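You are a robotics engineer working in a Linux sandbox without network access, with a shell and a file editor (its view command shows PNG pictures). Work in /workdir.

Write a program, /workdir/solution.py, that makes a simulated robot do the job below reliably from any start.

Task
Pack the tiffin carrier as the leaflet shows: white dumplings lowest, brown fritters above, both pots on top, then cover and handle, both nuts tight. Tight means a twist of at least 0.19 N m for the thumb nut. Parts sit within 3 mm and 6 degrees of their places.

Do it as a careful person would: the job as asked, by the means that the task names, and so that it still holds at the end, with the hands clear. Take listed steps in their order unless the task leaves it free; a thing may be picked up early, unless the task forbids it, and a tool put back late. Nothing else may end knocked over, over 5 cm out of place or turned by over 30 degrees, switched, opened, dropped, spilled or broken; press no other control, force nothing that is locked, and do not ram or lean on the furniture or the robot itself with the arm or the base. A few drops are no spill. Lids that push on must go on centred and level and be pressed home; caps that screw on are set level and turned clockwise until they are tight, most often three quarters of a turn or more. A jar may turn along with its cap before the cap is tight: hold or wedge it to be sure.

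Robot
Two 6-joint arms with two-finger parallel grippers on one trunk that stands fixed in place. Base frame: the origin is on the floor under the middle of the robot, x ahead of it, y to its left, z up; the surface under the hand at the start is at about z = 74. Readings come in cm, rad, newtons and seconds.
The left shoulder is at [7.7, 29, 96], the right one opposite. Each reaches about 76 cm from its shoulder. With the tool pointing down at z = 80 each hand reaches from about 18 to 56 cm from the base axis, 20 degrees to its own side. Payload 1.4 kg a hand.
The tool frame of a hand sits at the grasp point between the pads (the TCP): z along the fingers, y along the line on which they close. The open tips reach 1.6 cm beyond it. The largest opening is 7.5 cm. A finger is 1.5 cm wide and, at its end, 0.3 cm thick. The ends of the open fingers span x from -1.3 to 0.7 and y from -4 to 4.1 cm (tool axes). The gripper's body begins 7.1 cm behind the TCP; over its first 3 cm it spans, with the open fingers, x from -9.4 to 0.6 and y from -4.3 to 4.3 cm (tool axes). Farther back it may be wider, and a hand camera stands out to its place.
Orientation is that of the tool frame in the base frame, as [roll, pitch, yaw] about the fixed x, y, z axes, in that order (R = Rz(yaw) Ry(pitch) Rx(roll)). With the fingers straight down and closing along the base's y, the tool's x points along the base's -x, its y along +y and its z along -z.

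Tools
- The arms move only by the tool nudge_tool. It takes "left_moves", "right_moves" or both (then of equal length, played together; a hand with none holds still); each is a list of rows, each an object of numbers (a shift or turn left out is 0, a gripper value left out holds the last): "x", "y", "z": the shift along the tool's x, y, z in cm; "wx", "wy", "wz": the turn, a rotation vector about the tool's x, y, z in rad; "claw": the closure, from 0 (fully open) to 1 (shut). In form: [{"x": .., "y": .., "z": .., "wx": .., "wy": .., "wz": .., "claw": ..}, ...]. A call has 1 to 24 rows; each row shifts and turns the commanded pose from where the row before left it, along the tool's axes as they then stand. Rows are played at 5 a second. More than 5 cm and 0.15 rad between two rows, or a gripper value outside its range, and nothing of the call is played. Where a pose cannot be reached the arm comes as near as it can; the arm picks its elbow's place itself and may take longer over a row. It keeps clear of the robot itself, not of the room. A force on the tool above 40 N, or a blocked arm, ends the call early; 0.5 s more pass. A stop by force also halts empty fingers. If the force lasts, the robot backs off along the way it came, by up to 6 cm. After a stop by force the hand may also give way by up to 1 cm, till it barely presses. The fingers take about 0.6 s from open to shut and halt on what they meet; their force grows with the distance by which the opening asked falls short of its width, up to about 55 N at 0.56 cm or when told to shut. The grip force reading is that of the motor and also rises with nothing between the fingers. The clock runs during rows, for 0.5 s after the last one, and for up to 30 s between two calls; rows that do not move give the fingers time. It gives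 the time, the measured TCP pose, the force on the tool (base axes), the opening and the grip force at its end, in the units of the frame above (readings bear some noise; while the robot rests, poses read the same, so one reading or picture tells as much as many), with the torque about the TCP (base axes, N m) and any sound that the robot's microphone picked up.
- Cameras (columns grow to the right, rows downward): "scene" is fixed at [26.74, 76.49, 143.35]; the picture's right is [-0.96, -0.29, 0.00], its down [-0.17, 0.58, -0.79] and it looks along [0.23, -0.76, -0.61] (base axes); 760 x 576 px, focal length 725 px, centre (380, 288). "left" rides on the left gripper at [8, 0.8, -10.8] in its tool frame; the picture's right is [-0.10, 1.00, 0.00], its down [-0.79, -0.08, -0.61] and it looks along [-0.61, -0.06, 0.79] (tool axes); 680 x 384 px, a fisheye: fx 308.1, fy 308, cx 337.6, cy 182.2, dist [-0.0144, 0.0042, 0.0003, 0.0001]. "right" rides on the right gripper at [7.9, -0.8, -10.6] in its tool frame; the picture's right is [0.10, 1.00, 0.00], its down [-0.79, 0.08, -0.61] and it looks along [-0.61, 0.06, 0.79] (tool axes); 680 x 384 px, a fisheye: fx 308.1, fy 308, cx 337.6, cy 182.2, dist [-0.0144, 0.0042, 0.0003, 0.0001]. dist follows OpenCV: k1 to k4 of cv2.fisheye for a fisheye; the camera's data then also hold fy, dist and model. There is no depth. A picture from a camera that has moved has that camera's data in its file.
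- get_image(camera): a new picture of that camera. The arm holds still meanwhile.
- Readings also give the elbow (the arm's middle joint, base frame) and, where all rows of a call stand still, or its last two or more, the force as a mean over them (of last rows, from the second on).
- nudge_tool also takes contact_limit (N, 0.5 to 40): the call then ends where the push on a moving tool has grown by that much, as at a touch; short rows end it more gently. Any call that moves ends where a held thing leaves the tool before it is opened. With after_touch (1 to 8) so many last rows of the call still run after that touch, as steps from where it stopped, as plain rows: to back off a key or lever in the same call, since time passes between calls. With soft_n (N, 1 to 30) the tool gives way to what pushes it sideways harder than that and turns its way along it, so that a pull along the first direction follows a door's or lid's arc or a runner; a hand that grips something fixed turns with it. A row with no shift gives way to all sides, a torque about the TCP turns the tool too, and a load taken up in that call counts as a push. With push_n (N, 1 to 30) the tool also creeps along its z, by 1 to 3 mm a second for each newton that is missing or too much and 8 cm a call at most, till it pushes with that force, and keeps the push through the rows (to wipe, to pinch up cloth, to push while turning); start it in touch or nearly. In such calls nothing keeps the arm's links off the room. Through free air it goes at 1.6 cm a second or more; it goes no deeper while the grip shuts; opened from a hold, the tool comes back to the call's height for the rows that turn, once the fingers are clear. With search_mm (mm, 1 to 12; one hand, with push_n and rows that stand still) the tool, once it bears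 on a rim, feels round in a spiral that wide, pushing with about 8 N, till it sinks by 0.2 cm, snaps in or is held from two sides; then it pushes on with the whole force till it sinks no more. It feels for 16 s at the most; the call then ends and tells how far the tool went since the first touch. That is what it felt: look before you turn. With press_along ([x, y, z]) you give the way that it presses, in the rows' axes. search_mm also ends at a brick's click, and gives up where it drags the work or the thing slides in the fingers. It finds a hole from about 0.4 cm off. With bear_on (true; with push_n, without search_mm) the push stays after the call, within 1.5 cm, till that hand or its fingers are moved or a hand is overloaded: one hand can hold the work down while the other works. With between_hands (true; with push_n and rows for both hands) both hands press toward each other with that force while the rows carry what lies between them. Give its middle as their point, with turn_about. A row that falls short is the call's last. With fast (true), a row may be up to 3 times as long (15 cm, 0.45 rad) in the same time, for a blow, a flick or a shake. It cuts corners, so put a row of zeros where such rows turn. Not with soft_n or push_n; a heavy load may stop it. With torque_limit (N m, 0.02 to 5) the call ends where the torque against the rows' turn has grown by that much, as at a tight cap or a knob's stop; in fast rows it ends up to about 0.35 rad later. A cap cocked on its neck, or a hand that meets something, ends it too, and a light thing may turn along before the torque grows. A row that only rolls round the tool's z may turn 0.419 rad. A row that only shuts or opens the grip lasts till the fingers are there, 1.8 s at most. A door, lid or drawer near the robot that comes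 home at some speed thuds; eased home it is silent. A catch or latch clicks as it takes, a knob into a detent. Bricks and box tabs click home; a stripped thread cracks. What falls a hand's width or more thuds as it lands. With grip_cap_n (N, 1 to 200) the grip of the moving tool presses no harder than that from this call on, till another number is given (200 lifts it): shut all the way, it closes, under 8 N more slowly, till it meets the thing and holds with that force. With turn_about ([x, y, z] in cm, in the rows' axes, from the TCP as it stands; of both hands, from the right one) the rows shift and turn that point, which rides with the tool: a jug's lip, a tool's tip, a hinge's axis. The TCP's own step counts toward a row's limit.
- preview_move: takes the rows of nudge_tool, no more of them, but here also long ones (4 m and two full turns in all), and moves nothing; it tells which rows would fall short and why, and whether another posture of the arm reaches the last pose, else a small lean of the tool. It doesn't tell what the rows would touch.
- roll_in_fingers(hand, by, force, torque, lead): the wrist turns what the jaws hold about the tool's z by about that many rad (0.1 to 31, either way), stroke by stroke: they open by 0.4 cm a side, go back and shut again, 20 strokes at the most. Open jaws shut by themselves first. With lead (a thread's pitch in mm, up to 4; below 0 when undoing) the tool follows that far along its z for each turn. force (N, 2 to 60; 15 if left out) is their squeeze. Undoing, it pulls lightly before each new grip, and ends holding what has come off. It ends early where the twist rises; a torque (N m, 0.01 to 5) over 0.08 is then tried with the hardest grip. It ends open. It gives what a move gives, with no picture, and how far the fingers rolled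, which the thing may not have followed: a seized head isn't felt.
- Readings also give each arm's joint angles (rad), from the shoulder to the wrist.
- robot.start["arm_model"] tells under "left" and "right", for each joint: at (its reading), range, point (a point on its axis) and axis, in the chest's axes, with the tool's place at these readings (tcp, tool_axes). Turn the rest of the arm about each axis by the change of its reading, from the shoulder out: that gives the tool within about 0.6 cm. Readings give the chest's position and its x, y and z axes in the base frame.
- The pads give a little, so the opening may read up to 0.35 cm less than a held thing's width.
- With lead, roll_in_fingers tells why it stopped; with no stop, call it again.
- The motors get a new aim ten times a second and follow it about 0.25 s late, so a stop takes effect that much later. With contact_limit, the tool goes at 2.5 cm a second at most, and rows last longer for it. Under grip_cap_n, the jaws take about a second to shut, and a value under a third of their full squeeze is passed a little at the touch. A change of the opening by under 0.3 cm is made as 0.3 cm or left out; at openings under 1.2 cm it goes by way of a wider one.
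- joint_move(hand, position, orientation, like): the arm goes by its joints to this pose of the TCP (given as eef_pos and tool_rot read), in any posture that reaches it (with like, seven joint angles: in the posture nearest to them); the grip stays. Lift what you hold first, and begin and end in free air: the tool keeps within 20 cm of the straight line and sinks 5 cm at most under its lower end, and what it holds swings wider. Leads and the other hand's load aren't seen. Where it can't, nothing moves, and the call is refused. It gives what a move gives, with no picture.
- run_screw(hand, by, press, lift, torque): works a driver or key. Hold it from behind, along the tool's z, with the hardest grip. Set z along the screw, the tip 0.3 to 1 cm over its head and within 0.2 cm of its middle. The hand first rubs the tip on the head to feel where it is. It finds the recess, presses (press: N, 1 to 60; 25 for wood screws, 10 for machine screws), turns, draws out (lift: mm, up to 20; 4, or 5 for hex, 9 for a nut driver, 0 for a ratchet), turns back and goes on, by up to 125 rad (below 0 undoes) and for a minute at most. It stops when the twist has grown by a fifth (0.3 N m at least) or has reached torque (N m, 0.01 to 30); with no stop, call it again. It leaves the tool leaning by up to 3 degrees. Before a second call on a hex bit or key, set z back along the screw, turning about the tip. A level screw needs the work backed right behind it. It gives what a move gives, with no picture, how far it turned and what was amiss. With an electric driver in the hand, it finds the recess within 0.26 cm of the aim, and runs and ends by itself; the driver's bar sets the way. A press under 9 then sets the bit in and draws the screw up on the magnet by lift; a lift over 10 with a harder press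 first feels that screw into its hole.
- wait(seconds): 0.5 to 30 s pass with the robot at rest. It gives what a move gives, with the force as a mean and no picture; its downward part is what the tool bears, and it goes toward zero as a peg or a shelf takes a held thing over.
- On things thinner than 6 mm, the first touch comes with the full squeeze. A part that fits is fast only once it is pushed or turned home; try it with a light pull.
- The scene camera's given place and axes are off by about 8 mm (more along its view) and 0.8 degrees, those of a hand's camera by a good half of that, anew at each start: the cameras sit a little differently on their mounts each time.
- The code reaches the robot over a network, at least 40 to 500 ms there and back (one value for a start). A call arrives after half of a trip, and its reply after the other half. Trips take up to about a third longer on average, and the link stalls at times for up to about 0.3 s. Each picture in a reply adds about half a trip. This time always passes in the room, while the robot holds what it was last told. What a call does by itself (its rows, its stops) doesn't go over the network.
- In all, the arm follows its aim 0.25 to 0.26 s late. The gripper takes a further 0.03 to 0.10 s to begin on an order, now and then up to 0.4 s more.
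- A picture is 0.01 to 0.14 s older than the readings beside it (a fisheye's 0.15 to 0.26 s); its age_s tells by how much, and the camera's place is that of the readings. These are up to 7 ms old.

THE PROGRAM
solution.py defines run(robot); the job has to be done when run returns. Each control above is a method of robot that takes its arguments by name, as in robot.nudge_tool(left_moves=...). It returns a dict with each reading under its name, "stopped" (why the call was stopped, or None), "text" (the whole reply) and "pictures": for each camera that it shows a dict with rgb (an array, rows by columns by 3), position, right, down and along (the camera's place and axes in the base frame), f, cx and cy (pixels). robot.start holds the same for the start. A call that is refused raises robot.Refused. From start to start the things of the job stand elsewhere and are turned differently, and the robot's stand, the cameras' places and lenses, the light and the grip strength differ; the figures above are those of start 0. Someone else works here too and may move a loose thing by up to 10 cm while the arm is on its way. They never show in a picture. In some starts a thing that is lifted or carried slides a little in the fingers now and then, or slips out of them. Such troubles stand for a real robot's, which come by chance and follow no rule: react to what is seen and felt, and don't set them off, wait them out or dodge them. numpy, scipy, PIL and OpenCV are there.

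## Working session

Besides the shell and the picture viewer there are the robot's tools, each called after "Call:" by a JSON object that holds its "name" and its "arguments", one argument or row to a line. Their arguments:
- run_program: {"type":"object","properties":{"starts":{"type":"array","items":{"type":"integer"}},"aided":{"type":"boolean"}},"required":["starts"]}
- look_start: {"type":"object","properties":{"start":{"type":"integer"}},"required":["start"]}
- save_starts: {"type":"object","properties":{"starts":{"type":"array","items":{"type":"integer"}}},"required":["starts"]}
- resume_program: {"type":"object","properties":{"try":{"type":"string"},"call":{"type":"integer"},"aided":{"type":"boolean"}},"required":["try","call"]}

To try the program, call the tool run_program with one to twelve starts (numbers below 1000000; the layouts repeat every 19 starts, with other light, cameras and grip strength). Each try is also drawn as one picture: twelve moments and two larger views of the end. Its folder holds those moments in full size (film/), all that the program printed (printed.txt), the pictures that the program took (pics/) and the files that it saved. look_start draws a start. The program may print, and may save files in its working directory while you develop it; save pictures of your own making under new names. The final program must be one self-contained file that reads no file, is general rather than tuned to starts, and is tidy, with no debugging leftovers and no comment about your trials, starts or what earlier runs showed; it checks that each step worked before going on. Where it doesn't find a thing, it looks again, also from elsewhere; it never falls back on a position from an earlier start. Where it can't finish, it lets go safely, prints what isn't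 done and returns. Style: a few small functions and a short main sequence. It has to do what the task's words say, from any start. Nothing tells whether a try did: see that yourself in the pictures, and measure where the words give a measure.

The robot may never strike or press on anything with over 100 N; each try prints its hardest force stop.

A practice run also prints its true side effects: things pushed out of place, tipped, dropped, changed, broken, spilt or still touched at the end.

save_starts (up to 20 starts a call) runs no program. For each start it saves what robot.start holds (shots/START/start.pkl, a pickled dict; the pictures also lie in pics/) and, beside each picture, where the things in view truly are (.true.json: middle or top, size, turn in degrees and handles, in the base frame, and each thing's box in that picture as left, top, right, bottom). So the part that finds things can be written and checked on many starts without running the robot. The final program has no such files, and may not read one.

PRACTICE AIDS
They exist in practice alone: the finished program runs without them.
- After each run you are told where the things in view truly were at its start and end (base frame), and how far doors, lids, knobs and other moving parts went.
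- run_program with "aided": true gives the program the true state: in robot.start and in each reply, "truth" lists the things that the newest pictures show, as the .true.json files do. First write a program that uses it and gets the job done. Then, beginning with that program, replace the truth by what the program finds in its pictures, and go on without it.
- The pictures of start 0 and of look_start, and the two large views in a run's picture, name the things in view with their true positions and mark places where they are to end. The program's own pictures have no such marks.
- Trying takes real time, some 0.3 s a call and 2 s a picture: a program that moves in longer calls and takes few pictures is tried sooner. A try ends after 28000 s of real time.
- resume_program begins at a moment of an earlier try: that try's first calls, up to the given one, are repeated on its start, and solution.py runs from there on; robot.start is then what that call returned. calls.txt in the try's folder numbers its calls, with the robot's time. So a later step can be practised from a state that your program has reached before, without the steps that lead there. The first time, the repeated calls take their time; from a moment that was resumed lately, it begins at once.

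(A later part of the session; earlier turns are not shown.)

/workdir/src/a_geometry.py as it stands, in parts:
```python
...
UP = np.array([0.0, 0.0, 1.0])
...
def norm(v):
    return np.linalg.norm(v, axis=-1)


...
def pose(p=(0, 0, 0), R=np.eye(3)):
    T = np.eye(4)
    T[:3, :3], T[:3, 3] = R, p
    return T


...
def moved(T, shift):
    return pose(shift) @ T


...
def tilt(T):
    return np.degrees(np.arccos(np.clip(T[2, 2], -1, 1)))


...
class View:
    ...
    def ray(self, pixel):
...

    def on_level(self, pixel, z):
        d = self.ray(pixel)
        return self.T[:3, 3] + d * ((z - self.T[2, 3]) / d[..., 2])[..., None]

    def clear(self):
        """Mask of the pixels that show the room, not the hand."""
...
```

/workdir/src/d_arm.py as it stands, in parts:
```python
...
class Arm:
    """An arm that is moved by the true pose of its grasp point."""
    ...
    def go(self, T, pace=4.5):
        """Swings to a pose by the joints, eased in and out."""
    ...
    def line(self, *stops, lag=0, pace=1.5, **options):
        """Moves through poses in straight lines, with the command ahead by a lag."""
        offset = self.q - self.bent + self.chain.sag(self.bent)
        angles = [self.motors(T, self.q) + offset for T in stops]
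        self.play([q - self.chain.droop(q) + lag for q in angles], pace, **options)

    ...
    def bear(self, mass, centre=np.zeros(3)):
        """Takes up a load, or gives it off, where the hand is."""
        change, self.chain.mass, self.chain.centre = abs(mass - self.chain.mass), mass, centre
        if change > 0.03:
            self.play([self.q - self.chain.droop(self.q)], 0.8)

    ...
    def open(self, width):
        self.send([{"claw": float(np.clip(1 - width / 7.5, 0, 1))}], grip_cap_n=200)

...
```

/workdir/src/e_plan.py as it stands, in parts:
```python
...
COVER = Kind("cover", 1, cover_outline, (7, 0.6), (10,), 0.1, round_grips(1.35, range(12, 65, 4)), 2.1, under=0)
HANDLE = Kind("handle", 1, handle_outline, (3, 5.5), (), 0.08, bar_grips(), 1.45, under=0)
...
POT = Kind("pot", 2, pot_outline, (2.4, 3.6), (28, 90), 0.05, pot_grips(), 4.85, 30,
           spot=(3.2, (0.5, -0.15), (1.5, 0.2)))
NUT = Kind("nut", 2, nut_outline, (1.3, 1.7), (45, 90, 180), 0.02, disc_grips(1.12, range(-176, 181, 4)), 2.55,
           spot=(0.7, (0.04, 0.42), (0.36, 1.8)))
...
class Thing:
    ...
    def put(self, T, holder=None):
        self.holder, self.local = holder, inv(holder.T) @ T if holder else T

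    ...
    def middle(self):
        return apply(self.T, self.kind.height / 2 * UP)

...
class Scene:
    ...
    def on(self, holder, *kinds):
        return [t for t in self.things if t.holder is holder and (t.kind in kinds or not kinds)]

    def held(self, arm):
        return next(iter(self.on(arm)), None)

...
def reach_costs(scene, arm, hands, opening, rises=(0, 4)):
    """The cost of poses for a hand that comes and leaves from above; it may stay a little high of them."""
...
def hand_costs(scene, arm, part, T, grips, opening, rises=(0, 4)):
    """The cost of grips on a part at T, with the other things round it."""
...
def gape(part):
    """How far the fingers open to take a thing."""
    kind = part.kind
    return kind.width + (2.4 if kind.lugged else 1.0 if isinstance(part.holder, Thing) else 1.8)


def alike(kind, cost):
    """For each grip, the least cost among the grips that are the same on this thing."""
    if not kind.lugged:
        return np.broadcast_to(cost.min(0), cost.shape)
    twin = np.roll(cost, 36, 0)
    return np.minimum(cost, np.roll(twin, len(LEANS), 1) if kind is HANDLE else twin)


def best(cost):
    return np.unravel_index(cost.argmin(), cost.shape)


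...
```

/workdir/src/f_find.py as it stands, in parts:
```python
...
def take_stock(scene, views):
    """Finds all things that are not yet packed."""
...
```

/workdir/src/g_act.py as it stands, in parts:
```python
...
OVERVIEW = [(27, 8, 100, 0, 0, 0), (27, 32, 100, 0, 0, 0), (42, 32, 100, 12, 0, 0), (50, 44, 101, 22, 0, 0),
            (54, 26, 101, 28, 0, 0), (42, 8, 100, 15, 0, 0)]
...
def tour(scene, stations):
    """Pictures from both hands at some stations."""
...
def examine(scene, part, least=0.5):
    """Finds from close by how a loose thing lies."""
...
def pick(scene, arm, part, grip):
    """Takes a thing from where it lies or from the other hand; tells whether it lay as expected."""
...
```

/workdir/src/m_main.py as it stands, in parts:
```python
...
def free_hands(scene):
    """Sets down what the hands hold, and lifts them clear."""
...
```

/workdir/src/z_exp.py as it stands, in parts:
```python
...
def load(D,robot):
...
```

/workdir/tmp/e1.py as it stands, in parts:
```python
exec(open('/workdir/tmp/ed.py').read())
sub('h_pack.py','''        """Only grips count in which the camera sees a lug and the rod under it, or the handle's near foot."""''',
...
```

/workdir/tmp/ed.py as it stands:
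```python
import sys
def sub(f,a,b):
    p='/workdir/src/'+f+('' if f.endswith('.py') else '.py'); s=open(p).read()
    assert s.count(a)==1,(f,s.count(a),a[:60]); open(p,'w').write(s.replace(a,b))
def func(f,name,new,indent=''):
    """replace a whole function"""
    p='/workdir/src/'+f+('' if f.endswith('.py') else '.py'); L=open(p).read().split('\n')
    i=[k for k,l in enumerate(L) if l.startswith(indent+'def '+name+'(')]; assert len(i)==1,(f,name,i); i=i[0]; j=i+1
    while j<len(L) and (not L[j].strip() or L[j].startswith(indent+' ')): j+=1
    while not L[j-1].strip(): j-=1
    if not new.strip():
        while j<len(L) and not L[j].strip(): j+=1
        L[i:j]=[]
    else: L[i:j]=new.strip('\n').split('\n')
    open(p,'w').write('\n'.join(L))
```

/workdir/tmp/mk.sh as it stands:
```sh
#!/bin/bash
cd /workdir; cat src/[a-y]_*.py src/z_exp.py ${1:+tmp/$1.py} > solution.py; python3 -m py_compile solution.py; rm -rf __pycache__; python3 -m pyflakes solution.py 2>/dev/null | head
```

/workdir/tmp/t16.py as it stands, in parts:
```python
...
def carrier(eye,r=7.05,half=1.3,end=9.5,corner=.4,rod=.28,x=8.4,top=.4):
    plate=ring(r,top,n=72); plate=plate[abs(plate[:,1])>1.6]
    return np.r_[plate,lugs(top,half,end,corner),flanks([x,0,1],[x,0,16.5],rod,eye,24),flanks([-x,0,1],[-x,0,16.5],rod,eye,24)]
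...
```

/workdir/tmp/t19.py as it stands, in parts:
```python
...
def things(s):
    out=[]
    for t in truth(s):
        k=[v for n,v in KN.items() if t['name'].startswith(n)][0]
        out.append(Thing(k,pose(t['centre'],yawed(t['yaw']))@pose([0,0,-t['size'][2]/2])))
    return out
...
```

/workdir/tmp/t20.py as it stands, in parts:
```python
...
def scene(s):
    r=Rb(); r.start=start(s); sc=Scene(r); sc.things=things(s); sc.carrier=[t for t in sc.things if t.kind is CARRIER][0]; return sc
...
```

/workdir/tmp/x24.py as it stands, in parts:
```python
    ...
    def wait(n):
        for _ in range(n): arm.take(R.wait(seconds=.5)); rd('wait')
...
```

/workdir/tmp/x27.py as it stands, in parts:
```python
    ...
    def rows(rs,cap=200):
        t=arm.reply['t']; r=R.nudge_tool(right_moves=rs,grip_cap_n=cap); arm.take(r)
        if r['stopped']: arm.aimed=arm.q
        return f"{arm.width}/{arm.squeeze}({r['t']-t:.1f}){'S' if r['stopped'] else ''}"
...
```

```bash
cd /workdir; python3 - <<'EOF'
exec(open('/workdir/tmp/ed.py').read())
sub('a_geometry.py','''    def on_level(self, pixel, z):
        d = self.ray(pixel)
        return self.T[:3, 3] + d * ((z - self.T[2, 3]) / d[..., 2])[..., None]

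''','')
EOF
grep -n "\.ray(" src/*.py; cat > tmp/x33.py <<'EOF'
LAST=1
def PROBE(scene):
    rng=np.random.default_rng(int(scene.carrier.T[0,3]*1000)); R=scene.left.robot; done=[]
    _send=Arm.send
    for kind,z in ((HANDLE,18.5),(POT,16),(POT,16),(NUT,19),(NUT,19),(COVER,18.5)):
        try:
            part=[t for t in scene.on(None,kind) if t not in done][0]; done.append(part)
            if kind is NUT: examine(scene,part)
            place=scene.carrier.T@pose([0,0,z])
            cs={a:hand_costs(scene,a,part,part.T,kind.grips,gape(part))+np.minimum(alike(kind,reach_costs(scene,a,place@kind.grips,gape(part))),5) for a in scene.arms}
            arm=min(cs,key=lambda a:cs[a].min())
            if np.isinf(cs[arm].min()): print('no grip',kind.name); continue
            if not pick(scene,arm,part,kind.grips[best(cs[arm])]): continue
            p0=part.T[:3,3]; share=rng.uniform(.25,.7)
            d=(place[:3,3]-p0)*[1,1,0]; d=d*max(norm(d)-14,3)/norm(d)
            goal=moved(arm.T,d+UP*(place[2,3]-p0[2])*.8)
            def send(A,rows,**o):
                k=int(len(rows)*share); rows[k]['claw']=max(1-(kind.width+1.2)/7.5,0); return _send(A,rows,grip_cap_n=200,**o)
            Arm.send=send
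            try: arm.go(goal,3)
            finally: Arm.send=_send
            part.put(part.T); arm.bear(0); scene.things.remove(part)
            R.wait(seconds=2); r=R.get_image(camera='scene'); key={HANDLE:'carrying',POT:'chutney',NUT:'thumb',COVER:'carrier cover'}[kind]
            print('DROP',kind.name,round(share,2),p0,goal[:3,3],[(t['centre'],t['tilt']) for t in r['truth'] if t['name'].startswith(key)])
            arm.line(moved(arm.T,3*UP))
        except Exception as e:
            print('fail',kind.name,repr(e))
            for a in scene.arms:
                if scene.held(a): scene.things.remove(scene.held(a)); a.bear(0); a.open(7)
    free_hands(scene); views=tour(scene,OVERVIEW); take_stock(scene,views)
    T={}
    for l in open('views.pkl','rb'),:
        V=[]
        while True:
            try: V.append(pickle.load(l))
            except EOFError: break
    for d in V[-len(views):]:
        for t in d['truth']: T[t['name'],tuple(t['centre'])]=t
    for t in R.get_image(camera='scene')['truth']: T[t['name'],tuple(t['centre'])]=t
    for t in T.values():
        if t['name'][:5] in('carry','chutn','thumb') or 'cover' in t['name']:
            k={'carry':HANDLE,'chutn':POT,'thumb':NUT,'carri':COVER}[t['name'][:5]]
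            f=[(x.middle.round(1).tolist(),round(tilt(x.T))) for x in scene.things+scene.doubts if x.kind is k and norm(x.middle-t['centre'])<4]
            print('END',k.name,t['centre'],t['tilt'],f)
EOF
bash tmp/mk.sh x33
```

```text
(no output)
```

Call:
{"name": "run_program", "arguments": {
  "starts": [1,2,3,4,6,7,8,9,10,15,16,17],
  "aided": true
}}

```text
start 1: the program ran to its end; ended at 520 s after 340 calls; force stops 0; side effects: none; picture: runs/063_start1/film.png
truly, at the start (base frame, cm): tiffin carrier middle [63.5, -18.2, 82.5], turned -73.0 degrees; four-well tier middle [65.8, 28.8, 77.5], turned 106.0 degrees; rice dumpling middle [49.0, -4.5, 76.4], turned -93.0 degrees; rice dumpling middle [48.7, -10.9, 76.4], turned -93.0 degrees; rice dumpling middle [48.3, -17.3, 76.4], turned -93.0 degrees; rice dumpling middle [46.9, -24.7, 76.4], turned 148.0 degrees; four-well tier middle [44.5, 30.4, 77.5], turned 99.0 degrees; unniyappam fritter middle [40.4, -4.8, 76.4], turned 90.0 degrees; unniyappam fritter middle [42.3, -10.6, 76.4], turned -93.0 degrees; unniyappam fritter middle [41.9, -17.0, 76.4], turned -93.0 degrees; unniyappam fritter middle [41.6, -23.4, 76.4], turned -93.0 degrees; two-well tier middle [66.8, -52.1, 77.5], turned -170.0 degrees; chutney pot middle [70.8, 13.1, 77.0], turned 98.0 degrees; chutney pot middle [62.9, 10.0, 77.0], turned -26.0 degrees; carrier cover middle [42.4, -58.9, 76.4], turned -4.0 degrees; carrying handle middle [51.9, -34.6, 78.0], turned -4.0 degrees
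truly, at the end (base frame, cm): tiffin carrier middle [63.5, -18.2, 82.5], turned -73.0 degrees; four-well tier middle [65.8, 28.8, 77.5], turned 106.0 degrees; rice dumpling middle [49.0, -4.5, 76.4], turned -93.0 degrees; rice dumpling middle [48.7, -10.9, 76.4], turned -93.0 degrees; rice dumpling middle [48.3, -17.3, 76.4], turned -93.0 degrees; rice dumpling middle [46.9, -24.7, 76.4], turned 148.0 degrees; four-well tier middle [44.5, 30.4, 77.5], turned 99.0 degrees; unniyappam fritter middle [40.4, -4.8, 76.4], turned 90.0 degrees; unniyappam fritter middle [42.3, -10.6, 76.4], turned -93.0 degrees; unniyappam fritter middle [41.9, -17.0, 76.4], turned -93.0 degrees; unniyappam fritter middle [41.6, -23.4, 76.4], turned -93.0 degrees; two-well tier middle [66.8, -52.1, 77.5], turned -170.0 degrees; chutney pot middle [70.3, 9.6, 77.0], turned 98.0 degrees; chutney pot middle [63.5, 0.4, 75.8], turned -26.0 degrees; carrier cover middle [56.5, -39.1, 78.0], turned -6.0 degrees; carrying handle middle [51.2, -30.3, 75.7], turned -3.0 degrees
0 troubles; The carrier is packed.

start 2: the program ran to its end; ended at 525 s after 328 calls; force stops 0; side effects: none; picture: runs/063_start2/film.png
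truly, at the start (base frame, cm): tiffin carrier middle [51.5, 3.7, 82.5], turned -89.0 degrees; four-well tier middle [55.8, 38.1, 77.5], turned -16.0 degrees; rice dumpling middle [38.4, 10.7, 76.4], turned 112.0 degrees; rice dumpling middle [39.2, 5.2, 76.4], turned 174.0 degrees; rice dumpling middle [36.5, -0.7, 76.4], turned 146.0 degrees; rice dumpling middle [37.0, -7.6, 76.4], turned 95.0 degrees; four-well tier middle [35.6, 35.6, 77.5], turned -92.0 degrees; unniyappam fritter middle [29.0, 6.7, 76.4], turned 84.0 degrees; unniyappam fritter middle [31.0, 1.7, 76.4], turned -89.0 degrees; unniyappam fritter middle [29.3, -4.0, 76.4], turned 35.0 degrees; unniyappam fritter middle [31.3, -11.1, 76.4], turned -89.0 degrees; two-well tier middle [59.5, -42.1, 77.5], turned -122.0 degrees; chutney pot middle [55.5, 24.6, 77.0], turned 7.0 degrees; chutney pot middle [45.4, 20.1, 77.0], turned -92.0 degrees; carrier cover middle [32.5, -41.0, 76.4], turned 141.0 degrees; carrying handle middle [46.9, -18.5, 78.0], turned -27.0 degrees
truly, at the end (base frame, cm): tiffin carrier middle [51.5, 3.7, 82.5], turned -89.0 degrees; four-well tier middle [55.8, 38.1, 77.5], turned -16.0 degrees; rice dumpling middle [38.4, 10.7, 76.4], turned 112.0 degrees; rice dumpling middle [39.2, 5.2, 76.4], turned 174.0 degrees; rice dumpling middle [36.5, -0.7, 76.4], turned 146.0 degrees; rice dumpling middle [37.0, -7.6, 76.4], turned 95.0 degrees; four-well tier middle [35.6, 35.6, 77.5], turned -92.0 degrees; unniyappam fritter middle [29.0, 6.7, 76.4], turned 84.0 degrees; unniyappam fritter middle [31.0, 1.7, 76.4], turned -89.0 degrees; unniyappam fritter middle [29.3, -4.0, 76.4], turned 35.0 degrees; unniyappam fritter middle [31.3, -11.1, 76.4], turned -89.0 degrees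; two-well tier middle [59.5, -42.1, 77.5], turned -122.0 degrees; chutney pot middle [55.5, 24.6, 77.0], turned 7.0 degrees; chutney pot middle [46.0, 18.8, 77.0], turned -92.0 degrees; carrier cover middle [32.3, -40.9, 76.4], turned 141.0 degrees; carrying handle middle [49.0, -13.4, 75.7], turned -24.0 degrees
0 troubles; The carrier is packed.

start 3: the program ran to its end; ended at 509 s after 335 calls; force stops 0; side effects: none; picture: runs/063_start3/film.png
truly, at the start (base frame, cm): tiffin carrier middle [51.1, -13.9, 82.5], turned -92.0 degrees; four-well tier middle [53.1, 23.3, 77.5], turned -50.0 degrees; rice dumpling middle [31.9, 1.3, 75.7], turned 169.0 degrees; rice dumpling middle [31.8, -11.1, 76.4], turned -104.0 degrees; rice dumpling middle [33.7, -17.7, 76.4], turned -90.0 degrees; rice dumpling middle [32.1, -26.4, 76.4], turned 148.0 degrees; four-well tier middle [28.0, 27.8, 77.5], turned -147.0 degrees; unniyappam fritter middle [26.0, -3.1, 76.4], turned -63.0 degrees; unniyappam fritter middle [24.3, -11.1, 76.4], turned -54.0 degrees; unniyappam fritter middle [25.2, -20.4, 76.4], turned -144.0 degrees; unniyappam fritter middle [24.8, -30.5, 75.6], turned -20.0 degrees; two-well tier middle [47.3, -51.5, 77.5], turned -92.0 degrees; chutney pot middle [35.0, 12.2, 77.0], turned -73.0 degrees; chutney pot middle [38.9, 4.1, 77.0], turned 168.0 degrees; carrier cover middle [31.0, -50.9, 76.4], turned -92.0 degrees; carrying handle middle [44.7, -36.2, 78.0], turned -2.0 degrees
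truly, at the end (base frame, cm): tiffin carrier middle [51.1, -13.9, 82.5], turned -92.0 degrees; four-well tier middle [53.1, 23.3, 77.5], turned -50.0 degrees; rice dumpling middle [31.9, 1.3, 75.7], turned 169.0 degrees; rice dumpling middle [31.8, -11.1, 76.4], turned -104.0 degrees; rice dumpling middle [33.7, -17.7, 76.4], turned -90.0 degrees; rice dumpling middle [32.1, -26.4, 76.4], turned 148.0 degrees; four-well tier middle [28.0, 27.8, 77.5], turned -147.0 degrees; unniyappam fritter middle [26.0, -3.1, 76.4], turned -63.0 degrees; unniyappam fritter middle [24.3, -11.1, 76.4], turned -54.0 degrees; unniyappam fritter middle [25.2, -20.4, 76.4], turned -144.0 degrees; unniyappam fritter middle [24.8, -30.5, 75.6], turned -20.0 degrees; two-well tier middle [47.3, -51.5, 77.5], turned -92.0 degrees; chutney pot middle [37.1, 9.8, 77.0], turned -73.0 degrees; chutney pot middle [41.4, -0.9, 75.8], turned 169.0 degrees; carrier cover middle [30.9, -50.7, 76.4], turned -92.0 degrees; carrying handle middle [45.4, -34.5, 78.0], turned -1.0 degrees
0 troubles; The carrier is packed.

start 4: the program ran to its end; ended at 472 s after 313 calls; force stops 0; side effects: none; picture: runs/063_start4/film.png
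truly, at the start (base frame, cm): tiffin carrier middle [51.9, -15.1, 82.5], turned -83.0 degrees; four-well tier middle [54.8, 19.8, 77.5], turned -10.0 degrees; rice dumpling middle [38.7, -10.0, 76.4], turned -90.0 degrees; rice dumpling middle [38.7, -16.4, 76.4], turned -90.0 degrees; rice dumpling middle [38.7, -22.8, 76.4], turned -90.0 degrees; rice dumpling middle [38.7, -29.2, 76.4], turned -90.0 degrees; four-well tier middle [31.7, 25.3, 77.5], turned -118.0 degrees; unniyappam fritter middle [32.3, -10.0, 76.4], turned -90.0 degrees; unniyappam fritter middle [29.7, -19.9, 76.4], turned -149.0 degrees; unniyappam fritter middle [31.0, -26.6, 76.4], turned 164.0 degrees; unniyappam fritter middle [29.6, -33.6, 76.1], turned 131.0 degrees; two-well tier middle [55.9, -61.8, 77.5], turned -138.0 degrees; chutney pot middle [55.7, 0.2, 77.0], turned 124.0 degrees; chutney pot middle [45.7, 1.3, 77.0], turned -88.0 degrees; carrier cover middle [35.3, -53.7, 76.4], turned -91.0 degrees; carrying handle middle [48.8, -38.9, 78.0], turned -1.0 degrees
truly, at the end (base frame, cm): tiffin carrier middle [51.9, -15.1, 82.5], turned -83.0 degrees; four-well tier middle [54.8, 19.8, 77.5], turned -10.0 degrees; rice dumpling middle [38.7, -10.0, 76.4], turned -90.0 degrees; rice dumpling middle [38.7, -16.4, 76.4], turned -90.0 degrees; rice dumpling middle [38.7, -22.8, 76.4], turned -90.0 degrees; rice dumpling middle [38.7, -29.2, 76.4], turned -90.0 degrees; four-well tier middle [31.7, 25.3, 77.5], turned -118.0 degrees; unniyappam fritter middle [32.3, -10.0, 76.4], turned -90.0 degrees; unniyappam fritter middle [29.7, -19.9, 76.4], turned -149.0 degrees; unniyappam fritter middle [31.0, -26.6, 76.4], turned 164.0 degrees; unniyappam fritter middle [29.6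, -33.6, 76.1], turned 131.0 degrees; two-well tier middle [55.9, -61.8, 77.5], turned -138.0 degrees; chutney pot middle [55.6, -0.1, 77.0], turned 124.0 degrees; chutney pot middle [46.4, -1.0, 77.0], turned -88.0 degrees; carrier cover middle [44.4, -37.7, 78.0], turned -92.0 degrees; carrying handle middle [49.4, -36.1, 75.8], turned 9.0 degrees
0 troubles; The carrier is packed.

start 6: the program ran to its end; ended at 493 s after 325 calls; force stops 0; side effects: none; picture: runs/063_start6/film.png
truly, at the start (base frame, cm): tiffin carrier middle [65.0, -6.9, 82.5], turned -84.0 degrees; four-well tier middle [68.6, 31.1, 77.5], turned -118.0 degrees; rice dumpling middle [52.1, 4.5, 76.4], turned 78.0 degrees; rice dumpling middle [52.1, -1.8, 76.4], turned -111.0 degrees; rice dumpling middle [50.2, -10.8, 76.4], turned -94.0 degrees; rice dumpling middle [50.4, -18.0, 76.4], turned -94.0 degrees; four-well tier middle [42.2, 33.1, 77.5], turned -99.0 degrees; unniyappam fritter middle [45.5, 1.6, 76.4], turned -94.0 degrees; unniyappam fritter middle [45.0, -4.8, 76.4], turned -94.0 degrees; unniyappam fritter middle [44.6, -11.1, 76.4], turned -94.0 degrees; unniyappam fritter middle [44.1, -17.5, 76.4], turned -94.0 degrees; two-well tier middle [66.1, -51.3, 77.5], turned -6.0 degrees; chutney pot middle [70.9, 15.2, 77.0], turned 178.0 degrees; chutney pot middle [60.3, 12.0, 77.0], turned -116.0 degrees; carrier cover middle [44.3, -51.6, 76.4], turned 163.0 degrees; carrying handle middle [55.5, -31.4, 78.0], turned 155.0 degrees
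truly, at the end (base frame, cm): tiffin carrier middle [65.0, -6.9, 82.5], turned -84.0 degrees; four-well tier middle [68.6, 31.1, 77.5], turned -118.0 degrees; rice dumpling middle [52.1, 4.5, 76.4], turned 78.0 degrees; rice dumpling middle [52.1, -1.8, 76.4], turned -111.0 degrees; rice dumpling middle [50.2, -10.8, 76.4], turned -94.0 degrees; rice dumpling middle [50.4, -18.0, 76.4], turned -94.0 degrees; four-well tier middle [42.2, 33.1, 77.5], turned -99.0 degrees; unniyappam fritter middle [45.5, 1.6, 76.4], turned -94.0 degrees; unniyappam fritter middle [45.0, -4.8, 76.4], turned -94.0 degrees; unniyappam fritter middle [44.6, -11.1, 76.4], turned -94.0 degrees; unniyappam fritter middle [44.1, -17.5, 76.4], turned -94.0 degrees; two-well tier middle [66.4, -51.2, 77.5], turned -8.0 degrees; chutney pot middle [70.4, 15.5, 77.0], turned 175.0 degrees; chutney pot middle [60.9, 9.3, 76.6], turned -119.0 degrees; carrier cover middle [55.6, -36.2, 79.6], turned 163.0 degrees; carrying handle middle [55.6, -30.7, 78.0], turned 155.0 degrees
0 troubles; The carrier is packed.

start 7: the program ran to its end; ended at 591 s after 331 calls; force stops 0; side effects: none; picture: runs/063_start7/film.png
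truly, at the start (base frame, cm): tiffin carrier middle [52.0, -12.8, 82.5], turned -92.0 degrees; four-well tier middle [55.5, 33.7, 77.5], turned -76.0 degrees; rice dumpling middle [38.0, 0.5, 76.4], turned -122.0 degrees; rice dumpling middle [38.6, -4.9, 76.4], turned -90.0 degrees; rice dumpling middle [38.6, -11.3, 76.4], turned -90.0 degrees; rice dumpling middle [38.6, -17.7, 76.4], turned -90.0 degrees; four-well tier middle [36.9, 25.2, 77.5], turned -89.0 degrees; unniyappam fritter middle [32.3, 1.5, 76.4], turned -90.0 degrees; unniyappam fritter middle [32.2, -4.9, 76.4], turned -90.0 degrees; unniyappam fritter middle [32.2, -11.3, 76.4], turned -90.0 degrees; unniyappam fritter middle [29.5, -17.9, 76.4], turned -127.0 degrees; two-well tier middle [59.2, -49.2, 77.5], turned 14.0 degrees; chutney pot middle [58.7, 15.3, 77.0], turned 141.0 degrees; chutney pot middle [50.9, 17.6, 77.0], turned -174.0 degrees; carrier cover middle [34.4, -43.5, 76.4], turned 2.0 degrees; carrying handle middle [49.3, -31.6, 78.0], turned 2.0 degrees
truly, at the end (base frame, cm): tiffin carrier middle [52.0, -12.8, 82.5], turned -92.0 degrees; four-well tier middle [55.5, 33.7, 77.5], turned -76.0 degrees; rice dumpling middle [37.9, 0.4, 76.4], turned -121.0 degrees; rice dumpling middle [38.6, -4.9, 76.4], turned -90.0 degrees; rice dumpling middle [38.6, -11.3, 76.4], turned -90.0 degrees; rice dumpling middle [38.6, -17.7, 76.4], turned -90.0 degrees; four-well tier middle [36.9, 25.2, 77.5], turned -89.0 degrees; unniyappam fritter middle [32.1, 1.3, 76.4], turned -95.0 degrees; unniyappam fritter middle [32.2, -4.9, 76.4], turned -90.0 degrees; unniyappam fritter middle [32.2, -11.3, 76.4], turned -90.0 degrees; unniyappam fritter middle [29.5, -17.9, 76.4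], turned -127.0 degrees; two-well tier middle [59.2, -49.2, 77.5], turned 14.0 degrees; chutney pot middle [57.5, 4.9, 76.4], turned 142.0 degrees; chutney pot middle [51.7, 13.9, 77.0], turned -174.0 degrees; carrier cover middle [39.4, -39.1, 79.2], turned -1.0 degrees; carrying handle middle [46.8, -34.5, 78.0], turned 6.0 degrees
0 troubles; The carrier is packed.

start 8: the program ran to its end; ended at 498 s after 338 calls; force stops 0; side effects: none; picture: runs/063_start8/film.png
truly, at the start (base frame, cm): tiffin carrier middle [66.6, -10.8, 82.5], turned -87.0 degrees; four-well tier middle [73.8, 24.1, 77.4], turned 68.0 degrees; rice dumpling middle [52.4, -2.2, 76.4], turned -159.0 degrees; rice dumpling middle [53.1, -11.9, 76.4], turned -88.0 degrees; rice dumpling middle [53.4, -18.3, 76.4], turned -88.0 degrees; rice dumpling middle [53.7, -24.7, 76.4], turned -88.0 degrees; four-well tier middle [45.6, 29.9, 77.5], turned -101.0 degrees; unniyappam fritter middle [46.4, -5.7, 76.4], turned -88.0 degrees; unniyappam fritter middle [46.7, -12.1, 76.4], turned -88.0 degrees; unniyappam fritter middle [44.3, -20.1, 76.4], turned -173.0 degrees; unniyappam fritter middle [46.0, -27.7, 76.4], turned -134.0 degrees; two-well tier middle [71.1, -55.0, 77.5], turned 22.0 degrees; chutney pot middle [72.3, 7.5, 77.0], turned 80.0 degrees; chutney pot middle [52.4, 13.6, 77.0], turned 37.0 degrees; carrier cover middle [50.4, -52.3, 76.4], turned -86.0 degrees; carrying handle middle [50.9, -37.9, 78.0], turned -178.0 degrees
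truly, at the end (base frame, cm): tiffin carrier middle [66.6, -10.8, 82.5], turned -87.0 degrees; four-well tier middle [73.8, 24.1, 77.4], turned 68.0 degrees; rice dumpling middle [52.4, -2.2, 76.4], turned -159.0 degrees; rice dumpling middle [53.1, -11.9, 76.4], turned -88.0 degrees; rice dumpling middle [53.4, -18.3, 76.4], turned -88.0 degrees; rice dumpling middle [53.7, -24.7, 76.4], turned -88.0 degrees; four-well tier middle [45.6, 29.9, 77.5], turned -101.0 degrees; unniyappam fritter middle [46.4, -5.7, 76.4], turned -88.0 degrees; unniyappam fritter middle [46.7, -12.1, 76.4], turned -88.0 degrees; unniyappam fritter middle [44.3, -20.1, 76.4], turned -173.0 degrees; unniyappam fritter middle [46.0, -27.7, 76.4], turned -134.0 degrees; two-well tier middle [71.1, -55.0, 77.5], turned 22.0 degrees; chutney pot middle [72.3, 7.1, 77.0], turned 80.0 degrees; chutney pot middle [55.1, 9.5, 77.0], turned 37.0 degrees; carrier cover middle [58.1, -32.3, 78.5], turned -96.0 degrees; carrying handle middle [54.9, -38.0, 76.4], turned -176.0 degrees
0 troubles; The carrier is packed.

start 9: the program ran to its end; ended at 537 s after 342 calls; force stops 0; side effects: none; picture: runs/063_start9/film.png
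truly, at the start (base frame, cm): tiffin carrier middle [58.5, -13.5, 82.5], turned -100.0 degrees; four-well tier middle [63.7, 33.1, 77.5], turned -111.0 degrees; rice dumpling middle [43.7, 7.0, 75.7], turned 92.0 degrees; rice dumpling middle [43.6, -5.6, 76.4], turned -119.0 degrees; rice dumpling middle [42.4, -12.7, 76.4], turned -19.0 degrees; rice dumpling middle [45.0, -20.9, 76.4], turned -140.0 degrees; four-well tier middle [40.9, 27.1, 77.5], turned -88.0 degrees; unniyappam fritter middle [35.8, -0.1, 76.4], turned -168.0 degrees; unniyappam fritter middle [34.8, -5.9, 76.4], turned -178.0 degrees; unniyappam fritter middle [36.5, -15.1, 76.4], turned -89.0 degrees; unniyappam fritter middle [36.6, -21.5, 76.4], turned -89.0 degrees; two-well tier middle [59.7, -46.5, 77.5], turned 66.0 degrees; chutney pot middle [64.9, 12.8, 77.0], turned 108.0 degrees; chutney pot middle [52.7, 14.4, 77.0], turned -100.0 degrees; carrier cover middle [36.6, -52.5, 76.4], turned -87.0 degrees; carrying handle middle [56.1, -28.9, 78.0], turned -1.0 degrees
truly, at the end (base frame, cm): tiffin carrier middle [58.5, -13.5, 82.5], turned -100.0 degrees; four-well tier middle [63.7, 33.1, 77.5], turned -111.0 degrees; rice dumpling middle [43.7, 7.0, 75.7], turned 92.0 degrees; rice dumpling middle [43.6, -5.6, 76.4], turned -119.0 degrees; rice dumpling middle [42.4, -12.7, 76.4], turned -19.0 degrees; rice dumpling middle [45.0, -20.9, 76.4], turned -140.0 degrees; four-well tier middle [40.9, 27.1, 77.5], turned -88.0 degrees; unniyappam fritter middle [35.8, -0.1, 76.4], turned -168.0 degrees; unniyappam fritter middle [34.8, -5.9, 76.4], turned -178.0 degrees; unniyappam fritter middle [36.5, -15.1, 76.4], turned -89.0 degrees; unniyappam fritter middle [36.6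, -21.5, 76.4], turned -89.0 degrees; two-well tier middle [59.7, -46.5, 77.5], turned 66.0 degrees; chutney pot middle [62.3, 6.5, 75.8], turned 109.0 degrees; chutney pot middle [55.5, 4.5, 75.8], turned -100.0 degrees; carrier cover middle [45.7, -43.0, 76.4], turned -86.0 degrees; carrying handle middle [56.2, -25.0, 75.5], turned 0.0 degrees
0 troubles; The carrier is packed.

start 10: the program ran to its end; ended at 529 s after 351 calls; force stops 0; side effects: none; picture: runs/063_start10/film.png
truly, at the start (base frame, cm): tiffin carrier middle [61.5, -9.4, 82.5], turned -95.0 degrees; four-well tier middle [68.9, 32.7, 77.5], turned -86.0 degrees; rice dumpling middle [47.7, 0.9, 76.4], turned 94.0 degrees; rice dumpling middle [48.9, -6.7, 76.4], turned -90.0 degrees; rice dumpling middle [48.9, -13.1, 76.4], turned -90.0 degrees; rice dumpling middle [48.9, -19.5, 76.4], turned -90.0 degrees; four-well tier middle [47.8, 31.7, 77.5], turned 75.0 degrees; unniyappam fritter middle [42.5, -0.3, 76.4], turned -90.0 degrees; unniyappam fritter middle [40.1, -7.4, 76.4], turned -108.0 degrees; unniyappam fritter middle [42.5, -13.1, 76.4], turned -90.0 degrees; unniyappam fritter middle [42.5, -19.5, 76.4], turned -90.0 degrees; two-well tier middle [70.8, -47.8, 77.4], turned 114.0 degrees; chutney pot middle [66.6, 9.5, 77.0], turned 150.0 degrees; chutney pot middle [58.3, 9.7, 77.0], turned 34.0 degrees; carrier cover middle [42.3, -53.4, 76.4], turned 88.0 degrees; carrying handle middle [59.0, -32.4, 78.0], turned 2.0 degrees
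truly, at the end (base frame, cm): tiffin carrier middle [61.5, -9.4, 82.5], turned -95.0 degrees; four-well tier middle [68.9, 32.7, 77.5], turned -86.0 degrees; rice dumpling middle [47.7, 0.9, 76.4], turned 94.0 degrees; rice dumpling middle [48.9, -6.7, 76.4], turned -90.0 degrees; rice dumpling middle [48.9, -13.1, 76.4], turned -90.0 degrees; rice dumpling middle [48.9, -19.5, 76.4], turned -90.0 degrees; four-well tier middle [47.8, 31.7, 77.5], turned 75.0 degrees; unniyappam fritter middle [42.5, -0.3, 76.4], turned -90.0 degrees; unniyappam fritter middle [40.1, -7.4, 76.4], turned -108.0 degrees; unniyappam fritter middle [42.5, -13.1, 76.4], turned -90.0 degrees; unniyappam fritter middle [42.5, -19.5, 76.4], turned -90.0 degrees; two-well tier middle [70.8, -47.8, 77.4], turned 114.0 degrees; chutney pot middle [66.1, 9.1, 77.0], turned 151.0 degrees; chutney pot middle [58.8, 7.3, 76.5], turned 32.0 degrees; carrier cover middle [50.2, -43.4, 76.4], turned 89.0 degrees; carrying handle middle [60.0, -33.6, 76.4], turned 4.0 degrees
0 troubles; The carrier is packed.

start 15: the program ran to its end; ended at 629 s after 338 calls; force stops 0; side effects: none; picture: runs/063_start15/film.png
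truly, at the start (base frame, cm): tiffin carrier middle [53.3, -11.2, 82.5], turned -105.0 degrees; four-well tier middle [59.1, 31.8, 77.5], turned -107.0 degrees; rice dumpling middle [38.7, 0.0, 76.4], turned -90.0 degrees; rice dumpling middle [38.7, -6.4, 76.4], turned -90.0 degrees; rice dumpling middle [37.7, -16.0, 76.4], turned 173.0 degrees; rice dumpling middle [36.2, -23.5, 76.3], turned 157.0 degrees; four-well tier middle [33.7, 31.4, 77.5], turned 40.0 degrees; unniyappam fritter middle [32.3, 0.0, 76.4], turned -90.0 degrees; unniyappam fritter middle [32.3, -6.4, 76.4], turned -90.0 degrees; unniyappam fritter middle [31.8, -14.1, 76.4], turned 112.0 degrees; unniyappam fritter middle [29.5, -23.5, 76.1], turned 134.0 degrees; two-well tier middle [55.3, -52.0, 77.5], turned -72.0 degrees; chutney pot middle [56.4, 6.8, 77.0], turned -72.0 degrees; chutney pot middle [44.9, 10.1, 77.0], turned -95.0 degrees; carrier cover middle [37.0, -43.5, 76.4], turned -90.0 degrees; carrying handle middle [50.2, -28.3, 78.0], turned 0.0 degrees
truly, at the end (base frame, cm): tiffin carrier middle [53.3, -11.2, 82.5], turned -105.0 degrees; four-well tier middle [59.1, 31.8, 77.5], turned -107.0 degrees; rice dumpling middle [38.7, 0.0, 76.4], turned -90.0 degrees; rice dumpling middle [38.7, -6.4, 76.4], turned -90.0 degrees; rice dumpling middle [37.7, -16.0, 76.4], turned 173.0 degrees; rice dumpling middle [36.2, -23.5, 76.3], turned 157.0 degrees; four-well tier middle [33.7, 31.4, 77.5], turned 40.0 degrees; unniyappam fritter middle [32.3, 0.0, 76.4], turned -90.0 degrees; unniyappam fritter middle [32.3, -6.4, 76.4], turned -90.0 degrees; unniyappam fritter middle [31.8, -14.1, 76.4], turned 112.0 degrees; unniyappam fritter middle [29.6, -23.5, 76.1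], turned 134.0 degrees; two-well tier middle [55.3, -52.0, 77.5], turned -72.0 degrees; chutney pot middle [56.0, 3.4, 76.4], turned -9.0 degrees; chutney pot middle [46.4, 2.4, 75.8], turned -96.0 degrees; carrier cover middle [41.5, -38.1, 76.4], turned -90.0 degrees; carrying handle middle [51.0, -29.9, 76.4], turned 3.0 degrees
0 troubles; The carrier is packed.

start 16: the program ran to its end; ended at 520 s after 341 calls; force stops 0; side effects: none; picture: runs/063_start16/film.png
truly, at the start (base frame, cm): tiffin carrier middle [57.4, -8.2, 82.5], turned -85.0 degrees; four-well tier middle [63.4, 22.7, 77.5], turned 177.0 degrees; rice dumpling middle [41.7, 1.2, 76.4], turned 96.0 degrees; rice dumpling middle [43.0, -5.1, 76.4], turned -90.0 degrees; rice dumpling middle [42.6, -9.9, 76.4], turned -4.0 degrees; rice dumpling middle [53.1, -20.2, 75.7], turned -75.0 degrees; four-well tier middle [44.1, 25.7, 77.5], turned -89.0 degrees; unniyappam fritter middle [36.6, 1.3, 76.4], turned -90.0 degrees; unniyappam fritter middle [35.7, -7.5, 76.4], turned 151.0 degrees; unniyappam fritter middle [35.4, -13.8, 76.4], turned 102.0 degrees; unniyappam fritter middle [33.7, -19.9, 76.4], turned -104.0 degrees; two-well tier middle [61.6, -50.8, 77.5], turned 128.0 degrees; chutney pot middle [60.8, 8.5, 77.0], turned 78.0 degrees; chutney pot middle [43.1, 9.3, 77.0], turned 97.0 degrees; carrier cover middle [41.9, -47.2, 76.4], turned -87.0 degrees; carrying handle middle [54.3, -31.3, 78.0], turned 3.0 degrees
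truly, at the end (base frame, cm): tiffin carrier middle [57.4, -8.2, 82.5], turned -85.0 degrees; four-well tier middle [63.5, 22.7, 77.5], turned 177.0 degrees; rice dumpling middle [41.7, 1.2, 76.4], turned 96.0 degrees; rice dumpling middle [43.0, -5.1, 76.4], turned -90.0 degrees; rice dumpling middle [42.6, -9.9, 76.4], turned -4.0 degrees; rice dumpling middle [53.1, -20.2, 75.7], turned -75.0 degrees; four-well tier middle [44.1, 25.7, 77.5], turned -89.0 degrees; unniyappam fritter middle [36.6, 1.3, 76.4], turned -90.0 degrees; unniyappam fritter middle [35.7, -7.5, 76.4], turned 151.0 degrees; unniyappam fritter middle [35.4, -13.8, 76.4], turned 102.0 degrees; unniyappam fritter middle [33.7, -19.9, 76.4], turned -104.0 degrees; two-well tier middle [61.6, -50.8, 77.5], turned 128.0 degrees; chutney pot middle [60.2, 6.2, 76.6], turned 76.0 degrees; chutney pot middle [45.3, 6.4, 76.9], turned 98.0 degrees; carrier cover middle [49.5, -35.4, 78.6], turned -86.0 degrees; carrying handle middle [55.8, -32.7, 76.4], turned 5.0 degrees
0 troubles; The carrier is packed.

start 17: the program ran to its end; ended at 541 s after 332 calls; force stops 0; side effects: none; picture: runs/063_start17/film.png
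truly, at the start (base frame, cm): tiffin carrier middle [58.3, -1.8, 82.5], turned -87.0 degrees; four-well tier middle [63.0, 30.9, 77.5], turned -180.0 degrees; rice dumpling middle [45.2, 12.1, 75.6], turned 119.0 degrees; rice dumpling middle [42.7, -3.1, 76.4], turned -96.0 degrees; rice dumpling middle [42.0, -9.5, 76.4], turned -96.0 degrees; rice dumpling middle [40.0, -16.4, 76.4], turned -89.0 degrees; four-well tier middle [38.7, 39.5, 77.5], turned 44.0 degrees; unniyappam fritter middle [37.0, 4.0, 76.4], turned -96.0 degrees; unniyappam fritter middle [36.3, -2.4, 76.4], turned -96.0 degrees; unniyappam fritter middle [33.6, -7.7, 76.4], turned 19.0 degrees; unniyappam fritter middle [34.9, -15.1, 76.4], turned -96.0 degrees; two-well tier middle [60.2, -41.9, 77.5], turned 122.0 degrees; chutney pot middle [61.7, 14.3, 77.0], turned 50.0 degrees; chutney pot middle [52.8, 17.1, 77.0], turned -92.0 degrees; carrier cover middle [39.2, -40.3, 76.4], turned -91.0 degrees; carrying handle middle [52.8, -25.5, 78.0], turned -1.0 degrees
truly, at the end (base frame, cm): tiffin carrier middle [58.3, -1.8, 82.5], turned -87.0 degrees; four-well tier middle [63.0, 30.9, 77.5], turned -180.0 degrees; rice dumpling middle [45.2, 12.1, 75.6], turned 119.0 degrees; rice dumpling middle [42.7, -3.1, 76.4], turned -96.0 degrees; rice dumpling middle [42.0, -9.5, 76.4], turned -96.0 degrees; rice dumpling middle [40.0, -16.4, 76.4], turned -89.0 degrees; four-well tier middle [38.7, 39.5, 77.5], turned 44.0 degrees; unniyappam fritter middle [37.0, 4.0, 76.4], turned -96.0 degrees; unniyappam fritter middle [36.3, -2.4, 76.4], turned -96.0 degrees; unniyappam fritter middle [33.6, -7.7, 76.4], turned 19.0 degrees; unniyappam fritter middle [34.9, -15.1, 76.4], turned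 -96.0 degrees; two-well tier middle [60.2, -41.9, 77.5], turned 122.0 degrees; chutney pot middle [61.0, 12.1, 76.5], turned 47.0 degrees; chutney pot middle [53.6, 10.6, 76.4], turned -107.0 degrees; carrier cover middle [50.5, -24.8, 79.2], turned -87.0 degrees; carrying handle middle [53.8, -25.5, 76.4], turned -1.0 degrees
0 troubles; The carrier is packed.
```

```bash
cd /workdir; for f in runs/063_start*/out.txt; do echo "## ${f:9:7}"; grep "^END\|^fail\|^no grip\|^Trouble" $f | cut -c1-130; done; grep -h "^DROP handle" runs/063*/out.txt | cut -c1-150
```

```text
## start1/
END pot [70.3, 9.6, 77.0] 0 [([69.9, 9.4, 76.7], 1)]
END pot [63.5, 0.4, 75.8] 0 [([63.0, 0.3, 75.7], 1)]
END cover [56.5, -39.1, 78.0] 13 [([56.1, -38.9, 76.8], 13)]
END handle [51.2, -30.3, 75.7] 115 []
## start10
END pot [66.1, 9.1, 77.0] 0 [([65.8, 9.2, 76.8], 1)]
END pot [58.8, 7.3, 76.5] 20 [([58.6, 7.4, 76.3], 19)]
END cover [50.2, -43.4, 76.4] 0 [([50.3, -43.4, 75.4], 0)]
END handle [60.0, -33.6, 76.4] 100 []
## start15
END pot [56.0, 3.4, 76.4] 88 [([56.4, 3.5, 76.2], 92)]
END pot [46.4, 2.4, 75.8] 0 [([46.8, 2.4, 75.6], 0)]
END cover [41.5, -38.1, 76.4] 0 [([42.0, -38.0, 75.5], 0)]
END handle [51.0, -29.9, 76.4] 100 []
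## start16
END pot [60.2, 6.2, 76.6] 27 [([60.5, 6.4, 76.0], 26)]
END pot [45.3, 6.4, 76.9] 8 [([45.5, 6.7, 76.6], 5)]
END cover [49.5, -35.4, 78.6] 14 [([49.5, -34.8, 77.7], 15)]
END handle [55.8, -32.7, 76.4] 100 []
## start17
END pot [61.0, 12.1, 76.5] 24 [([60.2, 12.1, 76.1], 23)]
END pot [53.6, 10.6, 76.4] 88 [([52.8, 10.7, 76.3], 90)]
END cover [50.5, -24.8, 79.2] 18 []
END handle [53.8, -25.5, 76.4] 100 []
## start2/
fail handle Trouble('the right arm fell short')
fail pot Trouble('the left arm fell short')
fail cover Trouble('the right arm does not reach [45.5 -8.9 92.7]')
END pot [55.5, 24.6, 77.0] 0 [([55.4, 24.2, 76.6], 1)]
END pot [46.0, 18.8, 77.0] 0 [([45.7, 18.5, 76.8], 1)]
END cover [32.3, -40.9, 76.4] 0 [([31.7, -41.2, 75.5], 0)]
END handle [49.0, -13.4, 75.7] 110 []
END nut [39.2, 19.2, 76.0] 0 [([38.9, 18.9, 76.0], 1)]
## start3/
fail cover Trouble('the right arm does not reach [ 43.8 -25.6  92.7]')
END pot [37.1, 9.8, 77.0] 0 [([36.2, 10.1, 76.8], 0)]
END pot [41.4, -0.9, 75.8] 0 [([40.5, -0.6, 75.6], 1)]
END cover [30.9, -50.7, 76.4] 0 [([30.0, -50.6, 75.4], 0)]
END handle [45.4, -34.5, 78.0] 0 [([44.7, -34.3, 77.6], 0)]
## start4/
fail nut Trouble('the nut is not where it was')
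END pot [55.6, -0.1, 77.0] 0 [([56.0, -0.1, 76.9], 1)]
END pot [46.4, -1.0, 77.0] 0 [([46.8, -1.0, 76.9], 1)]
END cover [44.4, -37.7, 78.0] 10 [([45.0, -37.5, 76.8], 10)]
END handle [49.4, -36.1, 75.8] 85 []
## start6/
fail handle Trouble('the right arm does not reach [ 56.5 -19.3  94.3]')
fail pot Trouble('stopped in row 3 (left hand): the held thing left the tool; the commanded pose is now the measured one')
END pot [70.4, 15.5, 77.0] 0 [([69.2, 15.2, 76.5], 1)]
END pot [60.9, 9.3, 76.6] 28 [([59.6, 9.0, 76.1], 27)]
END cover [55.6, -36.2, 79.6] 28 []
END handle [55.6, -30.7, 78.0] 0 [([54.1, -30.7, 77.8], 0)]
## start7/
fail handle Trouble('the handle is not where it was')
END pot [57.5, 4.9, 76.4] 18 [([56.6, 5.0, 76.1], 17)]
END pot [51.7, 13.9, 77.0] 0 [([50.9, 14.0, 76.7], 1)]
END cover [39.4, -39.1, 79.2] 24 [([39.3, -38.9, 76.1], 6)]
END handle [46.8, -34.5, 78.0] 0 [([45.9, -34.2, 78.3], 1)]
## start8/
END pot [72.3, 7.1, 77.0] 0 [([70.7, 6.8, 76.4], 1)]
END pot [55.1, 9.5, 77.0] 0 [([53.4, 9.2, 76.4], 1)]
END cover [58.1, -32.3, 78.5] 22 []
END handle [54.9, -38.0, 76.4] 100 []
## start9/
END pot [62.3, 6.5, 75.8] 0 [([61.5, 6.6, 75.4], 2)]
END pot [55.5, 4.5, 75.8] 0 [([54.8, 4.6, 75.2], 2)]
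END cover [45.7, -43.0, 76.4] 0 [([44.9, -42.7, 75.3], 1)]
END handle [56.2, -25.0, 75.5] 91 []
END nut [55.3, 19.9, 76.0] 0 [([54.7, 20.1, 75.4], 2)]
DROP handle 0.47 [ 51.7  -34.69  78.67] [ 52.87 -29.57  94.52] [([51.2, -30.3, 75.7], 115)]
DROP handle 0.37 [ 58.89 -32.18  78.87] [ 57.72 -23.56  94.31] [([60.0, -33.6, 76.4], 100)]
DROP handle 0.64 [ 50.52 -28.3   78.73] [ 49.07 -24.89  94.33] [([51.0, -29.9, 76.4], 100)]
DROP handle 0.42 [ 54.31 -30.83  78.83] [ 53.59 -22.    94.42] [([55.8, -32.7, 76.4], 100)]
DROP handle 0.4 [ 51.86 -25.38  78.62] [ 52.15 -15.35  94.41] [([53.8, -25.5, 76.4], 100)]
DROP handle 0.29 [ 43.74 -36.09  78.69] [ 44.23 -26.85  94.72] [([45.4, -34.5, 78.0], 0)]
DROP handle 0.52 [ 49.28 -38.78  78.62] [ 48.56 -28.95  94.45] [([49.4, -36.1, 75.8], 85)]
DROP handle 0.34 [ 48.94 -38.    78.91] [ 55.56 -23.19  94.52] [([54.9, -38.0, 76.4], 100)]
DROP handle 0.32 [ 54.96 -28.64  78.58] [ 53.42 -25.67  94.05] [([56.2, -25.0, 75.5], 91)]
```

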